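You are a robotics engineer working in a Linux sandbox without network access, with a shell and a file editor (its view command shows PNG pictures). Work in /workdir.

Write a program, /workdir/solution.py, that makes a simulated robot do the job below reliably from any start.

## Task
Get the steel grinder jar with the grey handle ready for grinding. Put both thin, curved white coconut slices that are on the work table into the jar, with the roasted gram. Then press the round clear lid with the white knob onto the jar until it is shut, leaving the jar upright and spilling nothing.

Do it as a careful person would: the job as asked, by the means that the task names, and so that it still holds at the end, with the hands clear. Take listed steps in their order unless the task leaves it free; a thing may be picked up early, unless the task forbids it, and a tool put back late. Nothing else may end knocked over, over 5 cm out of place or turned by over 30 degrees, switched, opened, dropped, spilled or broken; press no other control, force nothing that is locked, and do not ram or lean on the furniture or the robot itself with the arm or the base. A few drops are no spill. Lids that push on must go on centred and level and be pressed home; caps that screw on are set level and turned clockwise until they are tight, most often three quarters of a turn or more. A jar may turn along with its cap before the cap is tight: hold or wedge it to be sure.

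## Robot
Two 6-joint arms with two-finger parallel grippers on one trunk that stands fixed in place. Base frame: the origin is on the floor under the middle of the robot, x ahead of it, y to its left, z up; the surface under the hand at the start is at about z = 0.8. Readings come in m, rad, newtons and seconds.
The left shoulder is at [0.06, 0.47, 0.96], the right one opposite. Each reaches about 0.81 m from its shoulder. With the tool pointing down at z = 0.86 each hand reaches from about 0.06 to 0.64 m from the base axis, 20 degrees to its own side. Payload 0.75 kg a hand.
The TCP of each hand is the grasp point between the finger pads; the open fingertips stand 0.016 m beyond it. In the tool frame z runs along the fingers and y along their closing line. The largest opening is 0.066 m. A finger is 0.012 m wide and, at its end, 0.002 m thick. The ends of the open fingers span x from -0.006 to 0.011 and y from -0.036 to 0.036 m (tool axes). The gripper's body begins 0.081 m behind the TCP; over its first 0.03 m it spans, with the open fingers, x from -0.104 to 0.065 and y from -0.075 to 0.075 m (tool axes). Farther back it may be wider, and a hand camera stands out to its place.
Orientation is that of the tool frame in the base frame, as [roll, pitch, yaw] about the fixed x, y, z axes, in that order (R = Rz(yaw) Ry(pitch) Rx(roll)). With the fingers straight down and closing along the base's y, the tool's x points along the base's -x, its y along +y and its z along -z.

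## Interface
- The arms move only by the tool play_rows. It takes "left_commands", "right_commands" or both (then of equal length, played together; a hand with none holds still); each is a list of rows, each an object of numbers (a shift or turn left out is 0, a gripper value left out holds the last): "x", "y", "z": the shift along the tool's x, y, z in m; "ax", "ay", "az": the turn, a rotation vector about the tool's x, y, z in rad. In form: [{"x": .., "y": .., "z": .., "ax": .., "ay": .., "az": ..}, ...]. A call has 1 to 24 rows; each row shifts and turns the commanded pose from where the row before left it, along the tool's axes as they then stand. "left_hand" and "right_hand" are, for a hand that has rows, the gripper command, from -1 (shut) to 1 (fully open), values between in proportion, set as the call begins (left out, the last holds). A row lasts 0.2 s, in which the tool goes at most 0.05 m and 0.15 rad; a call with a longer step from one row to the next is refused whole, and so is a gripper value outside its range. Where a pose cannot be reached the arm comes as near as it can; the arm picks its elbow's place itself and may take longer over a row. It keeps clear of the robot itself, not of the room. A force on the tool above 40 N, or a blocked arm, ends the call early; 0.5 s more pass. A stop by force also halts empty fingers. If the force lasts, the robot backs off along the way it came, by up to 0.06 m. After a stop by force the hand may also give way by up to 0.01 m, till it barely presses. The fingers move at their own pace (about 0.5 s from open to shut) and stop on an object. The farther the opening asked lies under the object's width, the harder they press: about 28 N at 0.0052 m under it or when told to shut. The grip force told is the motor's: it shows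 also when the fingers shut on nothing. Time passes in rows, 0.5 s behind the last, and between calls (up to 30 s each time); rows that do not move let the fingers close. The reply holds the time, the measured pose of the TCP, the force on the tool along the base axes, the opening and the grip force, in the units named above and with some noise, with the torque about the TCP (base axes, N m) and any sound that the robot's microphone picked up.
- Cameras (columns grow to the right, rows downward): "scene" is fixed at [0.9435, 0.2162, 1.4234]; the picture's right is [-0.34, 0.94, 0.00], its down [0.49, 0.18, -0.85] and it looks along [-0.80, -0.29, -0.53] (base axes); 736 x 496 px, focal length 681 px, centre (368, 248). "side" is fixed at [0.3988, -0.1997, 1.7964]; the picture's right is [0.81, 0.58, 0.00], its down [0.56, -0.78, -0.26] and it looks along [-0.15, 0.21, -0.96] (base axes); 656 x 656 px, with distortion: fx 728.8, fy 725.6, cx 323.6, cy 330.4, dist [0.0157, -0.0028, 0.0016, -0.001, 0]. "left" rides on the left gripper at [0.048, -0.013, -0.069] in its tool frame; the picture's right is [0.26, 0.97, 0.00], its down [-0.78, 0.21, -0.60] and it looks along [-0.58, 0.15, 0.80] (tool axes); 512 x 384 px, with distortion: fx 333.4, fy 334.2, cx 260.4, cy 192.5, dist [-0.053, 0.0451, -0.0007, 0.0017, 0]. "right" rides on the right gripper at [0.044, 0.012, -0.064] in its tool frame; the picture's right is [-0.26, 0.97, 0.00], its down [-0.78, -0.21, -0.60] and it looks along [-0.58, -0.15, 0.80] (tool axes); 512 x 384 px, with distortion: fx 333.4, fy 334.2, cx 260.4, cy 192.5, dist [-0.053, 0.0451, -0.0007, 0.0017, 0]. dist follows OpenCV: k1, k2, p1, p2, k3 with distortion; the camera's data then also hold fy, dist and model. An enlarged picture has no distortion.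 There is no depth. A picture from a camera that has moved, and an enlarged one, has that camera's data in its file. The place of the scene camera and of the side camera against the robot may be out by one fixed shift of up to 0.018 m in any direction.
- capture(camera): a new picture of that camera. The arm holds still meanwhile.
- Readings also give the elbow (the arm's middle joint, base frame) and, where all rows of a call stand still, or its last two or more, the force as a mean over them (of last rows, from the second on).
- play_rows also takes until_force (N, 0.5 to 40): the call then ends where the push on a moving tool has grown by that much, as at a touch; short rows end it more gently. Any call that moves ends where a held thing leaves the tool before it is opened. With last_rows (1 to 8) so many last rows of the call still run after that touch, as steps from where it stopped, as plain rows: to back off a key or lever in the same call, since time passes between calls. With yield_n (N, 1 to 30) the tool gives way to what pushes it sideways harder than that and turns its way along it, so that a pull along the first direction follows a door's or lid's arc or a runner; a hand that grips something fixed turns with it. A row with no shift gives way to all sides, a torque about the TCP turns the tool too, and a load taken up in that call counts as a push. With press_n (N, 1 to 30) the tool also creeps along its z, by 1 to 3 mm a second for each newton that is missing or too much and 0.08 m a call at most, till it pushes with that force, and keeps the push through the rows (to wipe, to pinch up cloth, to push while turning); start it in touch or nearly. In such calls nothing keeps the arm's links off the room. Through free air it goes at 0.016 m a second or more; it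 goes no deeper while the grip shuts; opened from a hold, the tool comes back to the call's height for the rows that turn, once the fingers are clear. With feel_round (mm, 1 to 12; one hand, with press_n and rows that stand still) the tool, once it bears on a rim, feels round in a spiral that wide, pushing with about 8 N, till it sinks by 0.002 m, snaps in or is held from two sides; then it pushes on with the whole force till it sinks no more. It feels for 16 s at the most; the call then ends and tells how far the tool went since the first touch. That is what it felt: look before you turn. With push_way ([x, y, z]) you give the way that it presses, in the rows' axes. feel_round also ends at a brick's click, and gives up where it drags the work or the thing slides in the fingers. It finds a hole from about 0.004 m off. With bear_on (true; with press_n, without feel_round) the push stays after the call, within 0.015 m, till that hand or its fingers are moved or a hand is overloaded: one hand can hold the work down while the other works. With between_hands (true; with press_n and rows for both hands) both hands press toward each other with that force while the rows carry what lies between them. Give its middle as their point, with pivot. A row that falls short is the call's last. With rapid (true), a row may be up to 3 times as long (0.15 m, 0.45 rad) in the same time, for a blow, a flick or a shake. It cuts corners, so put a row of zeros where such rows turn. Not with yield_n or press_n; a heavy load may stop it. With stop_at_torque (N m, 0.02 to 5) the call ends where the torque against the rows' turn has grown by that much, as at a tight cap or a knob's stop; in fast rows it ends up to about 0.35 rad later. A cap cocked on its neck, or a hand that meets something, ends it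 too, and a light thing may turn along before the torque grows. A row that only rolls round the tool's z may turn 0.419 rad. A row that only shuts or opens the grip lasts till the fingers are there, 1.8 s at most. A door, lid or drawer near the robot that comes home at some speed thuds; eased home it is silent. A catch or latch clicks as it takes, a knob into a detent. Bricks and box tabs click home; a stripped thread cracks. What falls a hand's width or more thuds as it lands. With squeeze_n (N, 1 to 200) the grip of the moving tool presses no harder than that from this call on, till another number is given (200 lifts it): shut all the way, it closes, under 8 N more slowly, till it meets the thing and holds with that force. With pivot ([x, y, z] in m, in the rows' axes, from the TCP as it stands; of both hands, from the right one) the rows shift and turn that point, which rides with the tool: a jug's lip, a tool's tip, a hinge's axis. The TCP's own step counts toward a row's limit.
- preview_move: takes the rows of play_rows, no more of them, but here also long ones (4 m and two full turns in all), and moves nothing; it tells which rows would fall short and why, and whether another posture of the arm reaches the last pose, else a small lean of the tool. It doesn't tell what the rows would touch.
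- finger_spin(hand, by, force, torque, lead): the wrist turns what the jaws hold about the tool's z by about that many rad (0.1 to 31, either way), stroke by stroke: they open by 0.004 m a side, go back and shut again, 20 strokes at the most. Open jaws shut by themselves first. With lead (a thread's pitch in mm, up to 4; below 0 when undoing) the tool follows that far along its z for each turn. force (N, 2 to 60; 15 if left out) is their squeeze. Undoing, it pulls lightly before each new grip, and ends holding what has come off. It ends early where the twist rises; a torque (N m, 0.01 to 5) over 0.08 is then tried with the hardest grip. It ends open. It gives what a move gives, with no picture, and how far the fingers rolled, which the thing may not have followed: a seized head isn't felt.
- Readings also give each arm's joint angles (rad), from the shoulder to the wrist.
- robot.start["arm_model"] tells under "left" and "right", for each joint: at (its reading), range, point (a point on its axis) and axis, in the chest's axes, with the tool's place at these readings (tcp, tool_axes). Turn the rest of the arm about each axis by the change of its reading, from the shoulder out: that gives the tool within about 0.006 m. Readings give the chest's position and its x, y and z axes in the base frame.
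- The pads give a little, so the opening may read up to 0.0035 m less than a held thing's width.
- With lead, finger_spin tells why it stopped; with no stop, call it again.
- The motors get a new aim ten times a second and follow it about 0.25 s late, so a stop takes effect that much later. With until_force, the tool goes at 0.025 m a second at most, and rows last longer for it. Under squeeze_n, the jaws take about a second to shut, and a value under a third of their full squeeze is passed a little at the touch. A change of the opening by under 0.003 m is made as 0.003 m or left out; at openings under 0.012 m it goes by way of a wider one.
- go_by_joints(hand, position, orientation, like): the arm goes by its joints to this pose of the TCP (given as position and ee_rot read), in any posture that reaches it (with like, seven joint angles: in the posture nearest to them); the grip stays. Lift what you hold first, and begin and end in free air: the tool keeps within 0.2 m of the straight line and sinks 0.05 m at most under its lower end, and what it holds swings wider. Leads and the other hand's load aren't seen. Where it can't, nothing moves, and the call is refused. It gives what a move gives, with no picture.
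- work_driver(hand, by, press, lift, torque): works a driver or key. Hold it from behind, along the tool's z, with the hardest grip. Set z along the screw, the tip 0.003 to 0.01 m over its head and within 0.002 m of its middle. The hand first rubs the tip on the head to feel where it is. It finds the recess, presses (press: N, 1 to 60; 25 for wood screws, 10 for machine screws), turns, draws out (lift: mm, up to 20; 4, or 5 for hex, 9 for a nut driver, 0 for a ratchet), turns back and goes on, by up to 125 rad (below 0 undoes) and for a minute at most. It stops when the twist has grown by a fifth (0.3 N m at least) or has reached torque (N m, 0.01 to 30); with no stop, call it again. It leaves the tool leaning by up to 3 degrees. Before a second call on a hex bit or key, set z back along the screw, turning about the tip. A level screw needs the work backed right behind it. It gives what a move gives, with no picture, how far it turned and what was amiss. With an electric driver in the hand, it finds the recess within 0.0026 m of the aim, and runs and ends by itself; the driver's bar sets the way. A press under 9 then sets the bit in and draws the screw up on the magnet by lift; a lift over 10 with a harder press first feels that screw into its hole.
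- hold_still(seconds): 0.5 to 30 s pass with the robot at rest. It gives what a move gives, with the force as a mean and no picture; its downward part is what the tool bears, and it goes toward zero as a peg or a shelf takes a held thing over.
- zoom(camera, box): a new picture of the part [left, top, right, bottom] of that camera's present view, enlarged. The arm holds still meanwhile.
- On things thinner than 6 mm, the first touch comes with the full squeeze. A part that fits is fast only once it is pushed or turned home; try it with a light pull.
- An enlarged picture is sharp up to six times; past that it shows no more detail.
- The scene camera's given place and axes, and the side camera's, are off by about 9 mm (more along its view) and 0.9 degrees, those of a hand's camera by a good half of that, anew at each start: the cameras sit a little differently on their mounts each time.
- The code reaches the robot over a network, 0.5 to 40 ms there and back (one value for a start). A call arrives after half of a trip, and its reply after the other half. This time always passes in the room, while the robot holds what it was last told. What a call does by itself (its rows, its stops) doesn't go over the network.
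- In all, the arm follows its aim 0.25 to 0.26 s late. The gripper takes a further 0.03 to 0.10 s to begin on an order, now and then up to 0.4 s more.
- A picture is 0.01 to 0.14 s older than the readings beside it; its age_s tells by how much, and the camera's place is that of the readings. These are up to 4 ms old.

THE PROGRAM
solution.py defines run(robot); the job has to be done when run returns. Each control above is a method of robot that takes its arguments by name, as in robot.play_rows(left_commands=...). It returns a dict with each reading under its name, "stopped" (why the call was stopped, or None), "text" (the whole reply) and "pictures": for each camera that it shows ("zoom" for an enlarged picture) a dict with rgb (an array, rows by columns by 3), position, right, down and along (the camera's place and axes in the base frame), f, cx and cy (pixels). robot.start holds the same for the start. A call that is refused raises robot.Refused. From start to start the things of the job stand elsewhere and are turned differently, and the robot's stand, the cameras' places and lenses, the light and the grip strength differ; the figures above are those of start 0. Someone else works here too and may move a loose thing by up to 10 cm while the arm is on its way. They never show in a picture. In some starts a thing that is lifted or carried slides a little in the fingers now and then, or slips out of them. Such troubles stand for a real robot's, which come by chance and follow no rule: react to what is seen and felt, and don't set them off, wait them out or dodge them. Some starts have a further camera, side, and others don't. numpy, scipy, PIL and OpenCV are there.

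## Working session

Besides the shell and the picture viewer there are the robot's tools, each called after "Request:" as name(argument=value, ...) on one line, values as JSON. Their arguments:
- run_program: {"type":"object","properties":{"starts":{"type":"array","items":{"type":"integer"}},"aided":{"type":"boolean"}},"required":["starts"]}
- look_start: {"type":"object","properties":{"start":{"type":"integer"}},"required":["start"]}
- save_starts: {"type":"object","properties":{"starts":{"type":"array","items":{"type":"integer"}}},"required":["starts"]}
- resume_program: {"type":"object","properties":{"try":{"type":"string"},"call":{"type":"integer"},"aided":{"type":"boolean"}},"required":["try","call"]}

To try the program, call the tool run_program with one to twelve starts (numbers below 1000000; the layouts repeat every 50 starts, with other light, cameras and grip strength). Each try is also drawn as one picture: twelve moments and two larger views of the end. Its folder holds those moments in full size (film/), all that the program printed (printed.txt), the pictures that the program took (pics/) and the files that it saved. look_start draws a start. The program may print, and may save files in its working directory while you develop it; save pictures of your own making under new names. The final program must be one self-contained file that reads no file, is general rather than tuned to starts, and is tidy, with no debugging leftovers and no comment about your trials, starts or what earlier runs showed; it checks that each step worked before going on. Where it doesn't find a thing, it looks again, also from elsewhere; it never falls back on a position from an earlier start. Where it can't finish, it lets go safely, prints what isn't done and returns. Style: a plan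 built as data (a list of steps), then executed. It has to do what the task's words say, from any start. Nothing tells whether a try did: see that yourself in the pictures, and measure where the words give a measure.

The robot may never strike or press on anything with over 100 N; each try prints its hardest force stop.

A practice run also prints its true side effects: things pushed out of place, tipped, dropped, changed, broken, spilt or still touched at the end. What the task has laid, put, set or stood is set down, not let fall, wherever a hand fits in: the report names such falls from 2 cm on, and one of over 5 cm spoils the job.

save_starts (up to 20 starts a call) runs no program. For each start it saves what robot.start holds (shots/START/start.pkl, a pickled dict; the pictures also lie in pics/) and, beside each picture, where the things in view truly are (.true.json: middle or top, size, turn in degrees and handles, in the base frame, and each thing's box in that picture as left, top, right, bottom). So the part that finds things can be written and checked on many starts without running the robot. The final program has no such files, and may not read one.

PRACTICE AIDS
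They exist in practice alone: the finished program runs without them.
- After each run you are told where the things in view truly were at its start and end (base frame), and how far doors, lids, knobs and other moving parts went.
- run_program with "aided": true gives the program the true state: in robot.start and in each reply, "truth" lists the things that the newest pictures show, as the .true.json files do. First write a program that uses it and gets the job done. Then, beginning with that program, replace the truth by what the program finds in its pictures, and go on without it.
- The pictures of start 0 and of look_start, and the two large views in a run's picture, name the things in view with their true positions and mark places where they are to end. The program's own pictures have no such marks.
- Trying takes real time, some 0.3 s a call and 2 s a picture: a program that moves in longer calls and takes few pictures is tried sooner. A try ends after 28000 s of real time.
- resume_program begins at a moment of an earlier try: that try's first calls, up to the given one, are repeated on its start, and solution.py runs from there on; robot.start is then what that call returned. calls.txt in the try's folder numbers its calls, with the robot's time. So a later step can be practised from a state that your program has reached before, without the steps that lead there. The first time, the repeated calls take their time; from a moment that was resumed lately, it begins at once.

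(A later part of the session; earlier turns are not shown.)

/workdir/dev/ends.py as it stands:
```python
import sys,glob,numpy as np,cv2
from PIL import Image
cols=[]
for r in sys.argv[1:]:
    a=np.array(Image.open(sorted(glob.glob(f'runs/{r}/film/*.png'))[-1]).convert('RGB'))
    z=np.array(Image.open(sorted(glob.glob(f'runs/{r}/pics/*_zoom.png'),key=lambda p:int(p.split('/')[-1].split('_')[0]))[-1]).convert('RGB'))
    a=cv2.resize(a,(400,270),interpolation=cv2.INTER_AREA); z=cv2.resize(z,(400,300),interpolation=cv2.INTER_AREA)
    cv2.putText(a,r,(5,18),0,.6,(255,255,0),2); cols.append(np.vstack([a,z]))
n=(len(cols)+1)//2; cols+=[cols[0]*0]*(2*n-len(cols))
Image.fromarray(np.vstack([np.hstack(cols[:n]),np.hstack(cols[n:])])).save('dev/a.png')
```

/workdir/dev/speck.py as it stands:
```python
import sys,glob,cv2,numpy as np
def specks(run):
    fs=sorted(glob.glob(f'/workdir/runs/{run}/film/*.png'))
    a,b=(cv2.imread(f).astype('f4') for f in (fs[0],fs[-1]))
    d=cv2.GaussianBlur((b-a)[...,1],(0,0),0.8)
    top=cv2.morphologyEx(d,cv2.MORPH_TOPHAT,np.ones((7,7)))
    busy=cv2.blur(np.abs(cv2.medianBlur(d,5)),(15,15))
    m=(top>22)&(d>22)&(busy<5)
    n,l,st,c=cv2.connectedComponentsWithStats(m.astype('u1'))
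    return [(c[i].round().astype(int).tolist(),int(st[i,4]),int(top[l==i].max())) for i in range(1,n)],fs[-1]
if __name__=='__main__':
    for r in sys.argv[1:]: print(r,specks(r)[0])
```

View /workdir/dev/a.png

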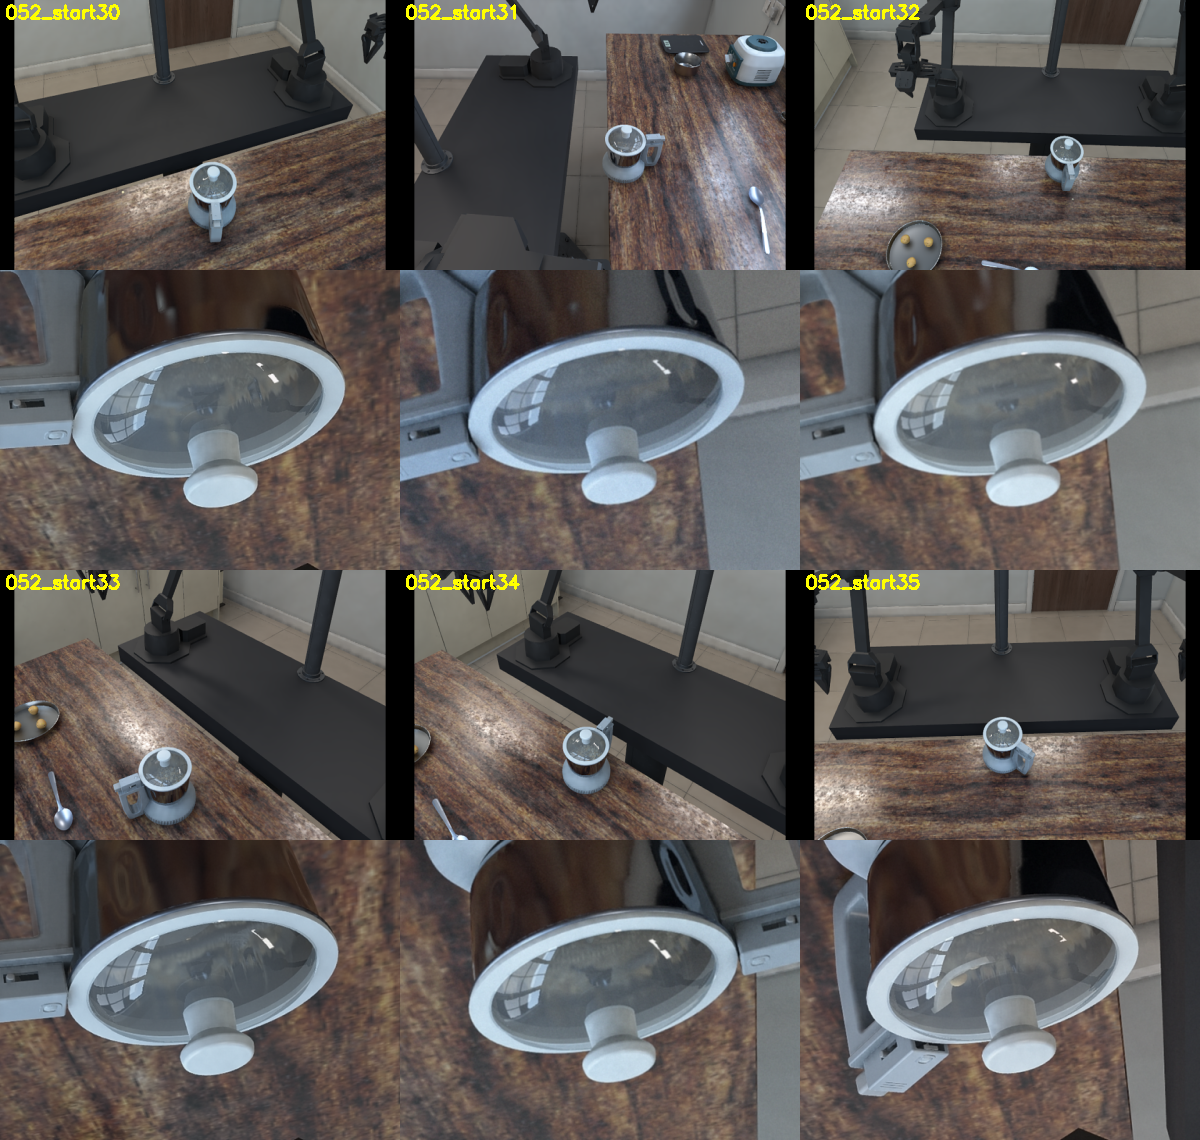

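Request:
run_program(starts=[36,37,38,39,40,41])

```text
start 36: the program ran to its end; ended at 544 s after 290 calls; force stops 0; side effects: none; picture: runs/054_start36/film.png
truly, at the start (base frame, m): coconut slice middle [0.313, -0.083, 0.803], turned 53.0 degrees; grinder jar middle [0.333, 0.1, 0.856], turned 180.0 degrees; coconut slice middle [0.318, -0.016, 0.803], turned -69.0 degrees; lid latch middle [0.406, 0.1, 0.904], slid to 0.0 (shut 0.0, open 0.009); jar spindle middle [0.31, 0.1, 0.831], turned to -0.0 degrees (shut 0.0, open 360.0); grinder jar lid middle [0.39, 0.25, 0.823], turned -90.0 degrees; tablespoon middle [0.621, -0.095, 0.809], turned -101.0 degrees
truly, at the end (base frame, m): coconut slice middle [0.305, 0.116, 0.861], turned 24.0 degrees; grinder jar middle [0.331, 0.102, 0.856], turned 179.0 degrees; coconut slice middle [0.316, 0.114, 0.857], turned 122.0 degrees; dough ball middle [0.549, -0.436, 0.816]; dough ball middle [0.555, -0.36, 0.816]; small steel plate middle [0.575, -0.4, 0.809], turned -90.0 degrees; grinder jar lid middle [0.309, 0.103, 0.922], turned -105.0 degrees
truly, parts that move: lid latch slides from 0 (shut) to 9 (open) mm: 0 at the start, 0 to 0 on the way, 0 at the end; jar spindle turns from 0 (shut) to 360 (open) degrees: -0 at the start, -0 to -0 on the way, 0 at the end; pulse button slides from 0 (shut) to 4 (open) mm: -0 at the start, -0 to -0 on the way, -0 at the end
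Done: both slices are in the jar and its lid is shut.

start 37: the program ran to its end; ended at 1235 s after 594 calls; force stops 0; side effects: none; picture: runs/054_start37/film.png
truly, at the start (base frame, m): coconut slice middle [0.514, 0.012, 0.803], turned -73.0 degrees; grinder jar middle [0.356, 0.002, 0.856], turned 81.0 degrees; coconut slice middle [0.377, -0.17, 0.803], turned -130.0 degrees; lid latch middle [0.344, -0.07, 0.904], slid to 0.0 (shut 0.0, open 0.009); jar spindle middle [0.359, 0.025, 0.831], turned to -0.0 degrees (shut 0.0, open 360.0); grinder jar lid middle [0.44, 0.2, 0.823], turned -90.0 degrees
truly, at the end (base frame, m): coconut slice middle [0.386, 0.039, 0.859], turned 107.0 degrees; grinder jar middle [0.356, 0.002, 0.856], turned 81.0 degrees; coconut slice middle [0.376, 0.031, 0.858], turned 146.0 degrees; dough ball middle [0.599, -0.487, 0.816]; dough ball middle [0.605, -0.41, 0.816]
truly, parts that move: lid latch slides from 0 (shut) to 9 (open) mm: 0 at the start, 0 to 0 on the way, 0 at the end; jar spindle turns from 0 (shut) to 360 (open) degrees: -0 at the start, -0 to -0 on the way, -0 at the end; pulse button slides from 0 (shut) to 4 (open) mm: -0 at the start, -0 to -0 on the way, -0 at the end; speed dial turns from 0 (shut) to 135 (open) degrees: 0 at the start, 0 to 0 on the way, 0 at the end
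put the first slice into the jar: the right arm was stopped in row 5 (right hand): the held thing left the tool; the commanded pose is now the measured one
put the first slice into the jar: the right arm was stopped in row 3 (right hand): the held thing left the tool; the commanded pose is now the measured one
Done: both slices are in the jar and its lid is shut.

start 38: the program ran to its end; ended at 367 s after 208 calls; force stops 0; side effects: none; picture: runs/054_start38/film.png
truly, at the start (base frame, m): coconut slice middle [0.451, -0.035, 0.803], turned -90.0 degrees; grinder jar middle [0.319, 0.013, 0.856], turned 118.0 degrees; coconut slice middle [0.448, -0.158, 0.803], turned 49.0 degrees; lid latch middle [0.353, -0.052, 0.904], slid to 0.0 (shut 0.0, open 0.009); jar spindle middle [0.308, 0.033, 0.831], turned to -0.0 degrees (shut 0.0, open 360.0); grinder jar lid middle [0.39, 0.2, 0.823], turned -90.0 degrees
truly, at the end (base frame, m): coconut slice middle [0.314, 0.065, 0.858], turned -21.0 degrees; grinder jar middle [0.319, 0.013, 0.856], turned 118.0 degrees; coconut slice middle [0.317, 0.051, 0.858], turned -166.0 degrees; dough ball middle [0.549, -0.486, 0.816]; steel bowl middle [0.565, 0.55, 0.828], turned -90.0 degrees; dough ball middle [0.555, -0.41, 0.816]; small steel plate middle [0.575, -0.45, 0.809], turned -90.0 degrees; dough ball middle [0.614, -0.451, 0.817]
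truly, parts that move: lid latch slides from 0 (shut) to 9 (open) mm: 0 at the start, 0 to 0 on the way, 0 at the end; jar spindle turns from 0 (shut) to 360 (open) degrees: -0 at the start, -0 to -0 on the way, 0 at the end; kitchen scale tare button slides from 0 (shut) to 2 (open) mm: -0 at the start, -0 to -0 on the way, -0 at the end
Done: both slices are in the jar and its lid is shut.

start 39: the program ran to its end; ended at 363 s after 209 calls; force stops 0; side effects: none; picture: runs/054_start39/film.png
truly, at the start (base frame, m): coconut slice middle [0.44, -0.181, 0.803], turned 67.0 degrees; grinder jar middle [0.356, -0.036, 0.856], turned -175.0 degrees; coconut slice middle [0.322, -0.212, 0.803], turned 97.0 degrees; lid latch middle [0.429, -0.03, 0.904], slid to 0.0 (shut 0.0, open 0.009); jar spindle middle [0.333, -0.038, 0.831], turned to -0.0 degrees (shut 0.0, open 360.0); grinder jar lid middle [0.44, 0.15, 0.823], turned -90.0 degrees
truly, at the end (base frame, m): coconut slice middle [0.317, -0.043, 0.858], turned 86.0 degrees; grinder jar middle [0.355, -0.036, 0.856], turned -176.0 degrees; coconut slice middle [0.312, -0.063, 0.859], turned 131.0 degrees; dough ball middle [0.599, -0.537, 0.816]; dough ball middle [0.605, -0.46, 0.816]
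truly, parts that move: lid latch slides from 0 (shut) to 9 (open) mm: 0 at the start, 0 to 0 on the way, 0 at the end; jar spindle turns from 0 (shut) to 360 (open) degrees: -0 at the start, -0 to -0 on the way, 0 at the end
Done: both slices are in the jar and its lid is shut.

start 40: the program ran to its end; ended at 349 s after 199 calls; force stops 0; side effects: none; picture: runs/054_start40/film.png
truly, at the start (base frame, m): coconut slice middle [0.425, -0.201, 0.803], turned -124.0 degrees; grinder jar middle [0.363, 0.084, 0.856], turned -161.0 degrees; coconut slice middle [0.258, -0.105, 0.803], turned 4.0 degrees; lid latch middle [0.432, 0.107, 0.904], slid to 0.0 (shut 0.0, open 0.009); jar spindle middle [0.341, 0.077, 0.831], turned to -0.0 degrees (shut 0.0, open 360.0); grinder jar lid middle [0.39, 0.25, 0.823], turned -90.0 degrees
truly, at the end (base frame, m): coconut slice middle [0.359, 0.102, 0.85], turned -50.0 degrees; grinder jar middle [0.362, 0.086, 0.856], turned -162.0 degrees; coconut slice middle [0.34, 0.088, 0.861], turned -15.0 degrees; dough ball middle [0.549, -0.436, 0.816]; dough ball middle [0.555, -0.36, 0.816]; steel bowl middle [0.565, 0.6, 0.828], turned -90.0 degrees; small steel plate middle [0.575, -0.4, 0.809], turned -90.0 degrees
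truly, parts that move: lid latch slides from 0 (shut) to 9 (open) mm: 0 at the start, 0 to 0 on the way, 0 at the end; jar spindle turns from 0 (shut) to 360 (open) degrees: -0 at the start, -0 to 0.1 on the way, 0.1 at the end
Done: both slices are in the jar and its lid is shut.

start 41: the program ran to its end; ended at 533 s after 279 calls; force stops 0; side effects: none; picture: runs/054_start41/film.png
truly, at the start (base frame, m): coconut slice middle [0.316, -0.082, 0.803], turned -177.0 degrees; grinder jar middle [0.363, 0.077, 0.856], turned -178.0 degrees; coconut slice middle [0.492, -0.132, 0.803], turned 170.0 degrees; lid latch middle [0.436, 0.078, 0.904], slid to 0.0 (shut 0.0, open 0.009); jar spindle middle [0.34, 0.076, 0.831], turned to -0.0 degrees (shut 0.0, open 360.0); grinder jar lid middle [0.44, 0.25, 0.823], turned -90.0 degrees
truly, at the end (base frame, m): coconut slice middle [0.324, 0.097, 0.857], turned 31.0 degrees; grinder jar middle [0.362, 0.078, 0.856], turned -179.0 degrees; coconut slice middle [0.345, 0.079, 0.859], turned 147.0 degrees; dough ball middle [0.599, -0.436, 0.816]; dough ball middle [0.605, -0.36, 0.816]
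truly, parts that move: lid latch slides from 0 (shut) to 9 (open) mm: 0 at the start, 0 to 0 on the way, 0 at the end; jar spindle turns from 0 (shut) to 360 (open) degrees: -0 at the start, -0 to 0.1 on the way, 0.1 at the end
put the first slice into the jar: the right arm was stopped in row 5 (right hand): the held thing left the tool; the commanded pose is now the measured one
Done: both slices are in the jar and its lid is shut.
```

```bash
cd /workdir && cmp solution.py runs/052_start30/solution.py && echo same && python3 dev/ends.py 054_start36 054_start37 054_start38 054_start39 054_start40 054_start41; for n in 36 37 38 39 40 41; do python3 dev/speck.py 054_start$n; done; ls runs | tail -20
```

```text
same
054_start36 []
054_start37 [([371, 24], 6, 34), ([225, 50], 2, 32), ([308, 73], 3, 25)]
054_start38 [([311, 39], 1, 23), ([298, 40], 2, 23), ([444, 103], 6, 32), ([366, 143], 2, 35), ([615, 230], 8, 34)]
054_start39 []
054_start40 [([363, 72], 1, 25), ([260, 266], 13, 51)]
054_start41 [([355, 250], 9, 28), ([353, 260], 2, 25), ([351, 265], 6, 29), ([348, 270], 2, 24)]
050_start6
051_start10
051_start12
051_start26
051_start5
051_start7
051_start8
052_start30
052_start31
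052_start32
052_start33
052_start34
052_start35
053_start30
054_start36
054_start37
054_start38
054_start39
054_start40
054_start41
```

View /workdir/dev/a.png

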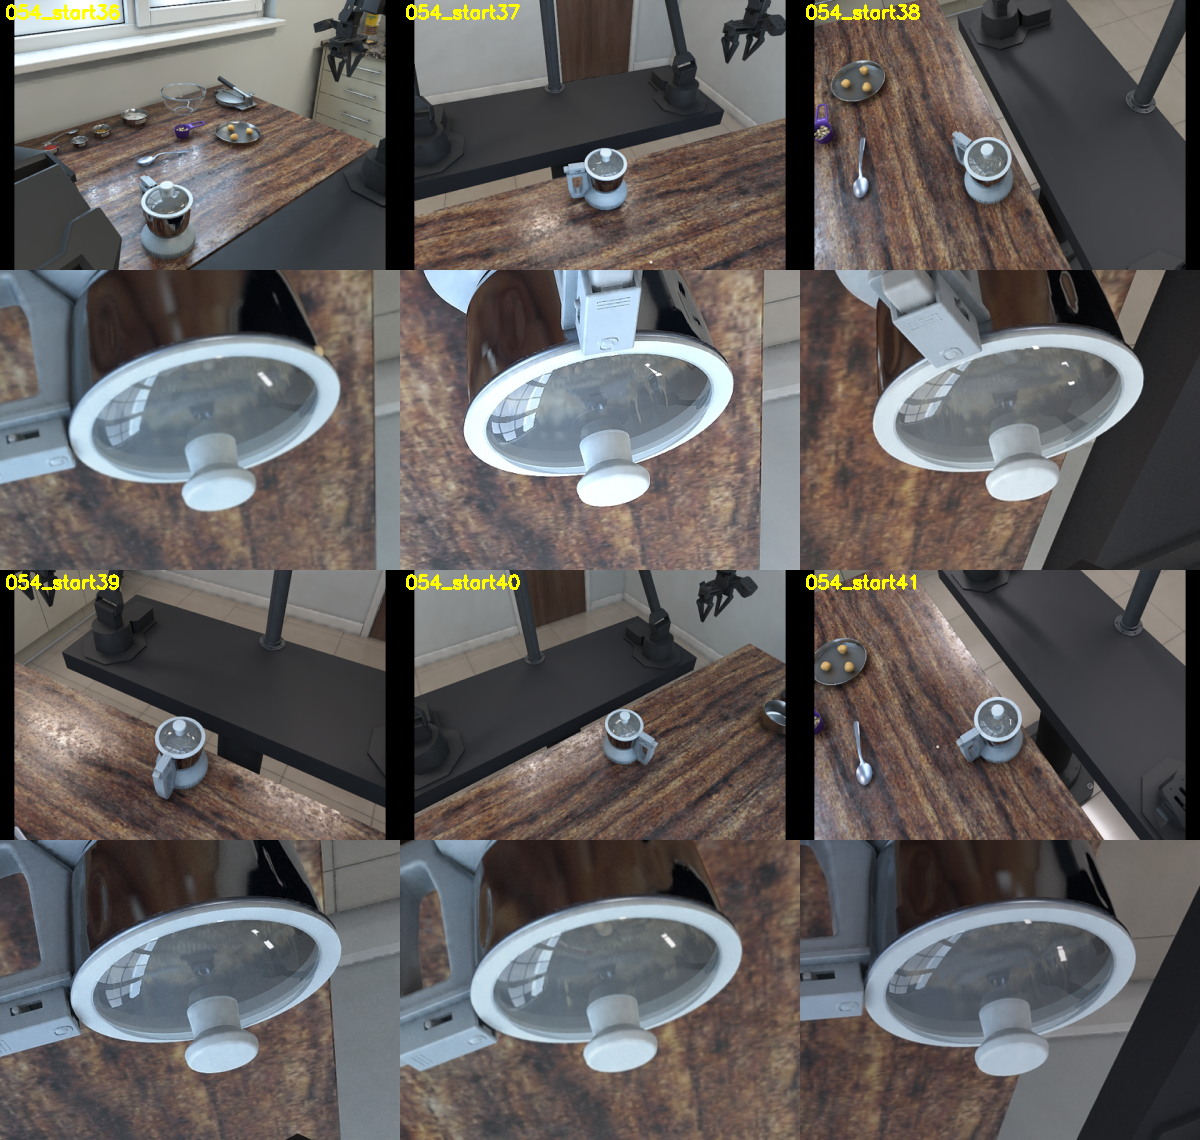

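```bash
cd /workdir && cat dev/speck.py; cat dev/ends.py; ls runs/054_start37 runs/054_start37/film; ls runs/054_start37/pics | head -20
```

```text
import sys,glob,cv2,numpy as np
def specks(run):
    fs=sorted(glob.glob(f'/workdir/runs/{run}/film/*.png'))
    a,b=(cv2.imread(f).astype('f4') for f in (fs[0],fs[-1]))
    d=cv2.GaussianBlur((b-a)[...,1],(0,0),0.8)
    top=cv2.morphologyEx(d,cv2.MORPH_TOPHAT,np.ones((7,7)))
    busy=cv2.blur(np.abs(cv2.medianBlur(d,5)),(15,15))
    m=(top>22)&(d>22)&(busy<5)
    n,l,st,c=cv2.connectedComponentsWithStats(m.astype('u1'))
    return [(c[i].round().astype(int).tolist(),int(st[i,4]),int(top[l==i].max())) for i in range(1,n)],fs[-1]
if __name__=='__main__':
    for r in sys.argv[1:]: print(r,specks(r)[0])
import sys,glob,numpy as np,cv2
from PIL import Image
cols=[]
for r in sys.argv[1:]:
    a=np.array(Image.open(sorted(glob.glob(f'runs/{r}/film/*.png'))[-1]).convert('RGB'))
    z=np.array(Image.open(sorted(glob.glob(f'runs/{r}/pics/*_zoom.png'),key=lambda p:int(p.split('/')[-1].split('_')[0]))[-1]).convert('RGB'))
    a=cv2.resize(a,(400,270),interpolation=cv2.INTER_AREA); z=cv2.resize(z,(400,300),interpolation=cv2.INTER_AREA)
    cv2.putText(a,r,(5,18),0,.6,(255,255,0),2); cols.append(np.vstack([a,z]))
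n=(len(cols)+1)//2; cols+=[cols[0]*0]*(2*n-len(cols))
Image.fromarray(np.vstack([np.hstack(cols[:n]),np.hstack(cols[n:])])).save('dev/a.png')
runs/054_start37:
calls.txt
film
film.png
pics
printed.txt
solution.py

runs/054_start37/film:
00_0s.png
01_36s.png
02_75s.png
03_138s.png
04_206s.png
05_286s.png
06_404s.png
07_571s.png
08_748s.png
09_926s.png
10_1084s.png
11_1235s.png
000_left.json
000_left.png
000_right.json
000_right.png
000_scene.json
000_scene.png
000_side.json
000_side.png
007_left.json
007_left.png
009_left.json
009_left.png
013_left.json
013_left.png
016_left.json
016_left.png
020_left.json
020_left.png
026_left.json
026_left.png
```

```bash
cd /workdir && python3 - <<'E'
import glob,cv2,numpy as np
rows=[]
for run,(u,v) in (('054_start37',(251,261)),('054_start41',(137,177))):
    fs=sorted(glob.glob(f'runs/{run}/film/*.png'))
    ims=[cv2.imread(f) for f in fs]
    h,w=ims[0].shape[:2]
    x,y=int(u*w/400),int(v*h/270)
    row=[]
    for im,f in zip(ims,fs):
        p=cv2.copyMakeBorder(im,40,40,40,40,cv2.BORDER_CONSTANT)[y:y+80,x:x+80]
        p=cv2.resize(p,(200,200),interpolation=cv2.INTER_CUBIC)
        cv2.putText(p,f.split('/')[-1],(3,14),0,.45,(0,255,255),1)
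        row.append(p)
    rows.append(np.hstack(row[:6])); rows.append(np.hstack(row[6:]))
cv2.imwrite('dev/a.png',np.vstack(rows))
E
cat runs/054_start37/printed.txt; cat runs/054_start41/printed.txt
```

```text
put the first slice into the jar: the right arm was stopped in row 5 (right hand): the held thing left the tool; the commanded pose is now the measured one
put the first slice into the jar: the right arm was stopped in row 3 (right hand): the held thing left the tool; the commanded pose is now the measured one
Done: both slices are in the jar and its lid is shut.
put the first slice into the jar: the right arm was stopped in row 5 (right hand): the held thing left the tool; the commanded pose is now the measured one
Done: both slices are in the jar and its lid is shut.
```

View /workdir/dev/a.png

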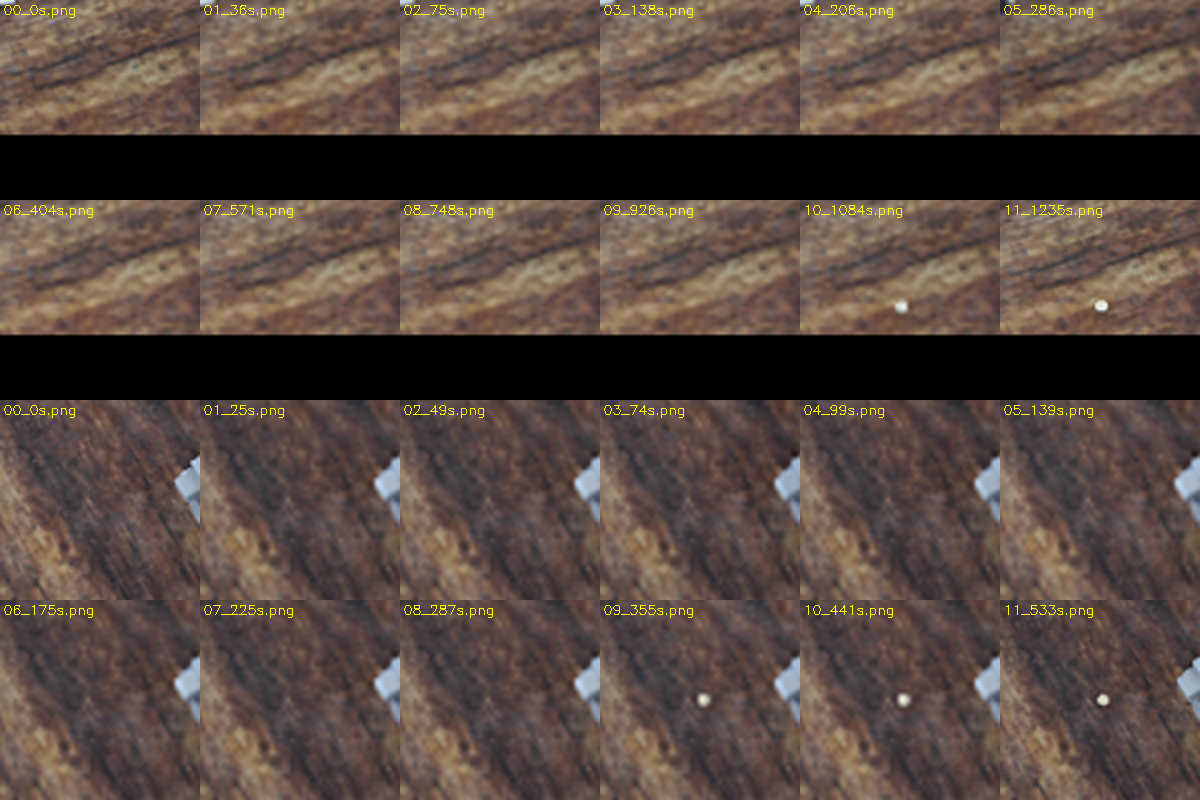

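```bash
cd /workdir; ls dev dev/src; wc -l dev/src/*
```

```text
dev:
a.png
b.png
ba.py
ba_004_start0.pkl
ba_004_start4.pkl
base.py
build.sh
cross.py
dbg.py
dbg_v4.py
e11.py
e12.py
e13.py
e14.py
e15.py
e16.py
e17.py
e18.py
e19.py
e2.py
e20.py
e21.py
e22.py
e23.py
e24.py
e25.py
e3.py
e4.py
e5.py
e6.py
e7.py
e8.py
e9.py
ends.py
fitm.py
jars.pkl
kin.py
lg.sh
lids.py
lost.py
m_scene0.png
m_scene1.png
m_side.png
mkjar.py
mkpale.py
mont.py
off.py
off2.py
off3.py
off4.py
pales.pkl
r15.py
r17.py
r22.py
sm.sh
speck.py
src
src_v1
src_v2
src_v3
src_v4
src_v5
src_v6
src_v61
src_v62
sub.py
surv.py
survey_part.py
sv.py
t1.py
t2.py
t3.py
t4.py
t5.py
t6.py
t7.py
tdet.py
vl.py

dev/src:
1_head.py
2_view.py
3_arm.py
4_calib.py
5_detect.py
6_plan.py
7_job.py
  119 dev/src/1_head.py
   79 dev/src/2_view.py
  245 dev/src/3_arm.py
  157 dev/src/4_calib.py
  297 dev/src/5_detect.py
  186 dev/src/6_plan.py
  567 dev/src/7_job.py
 1650 total
```

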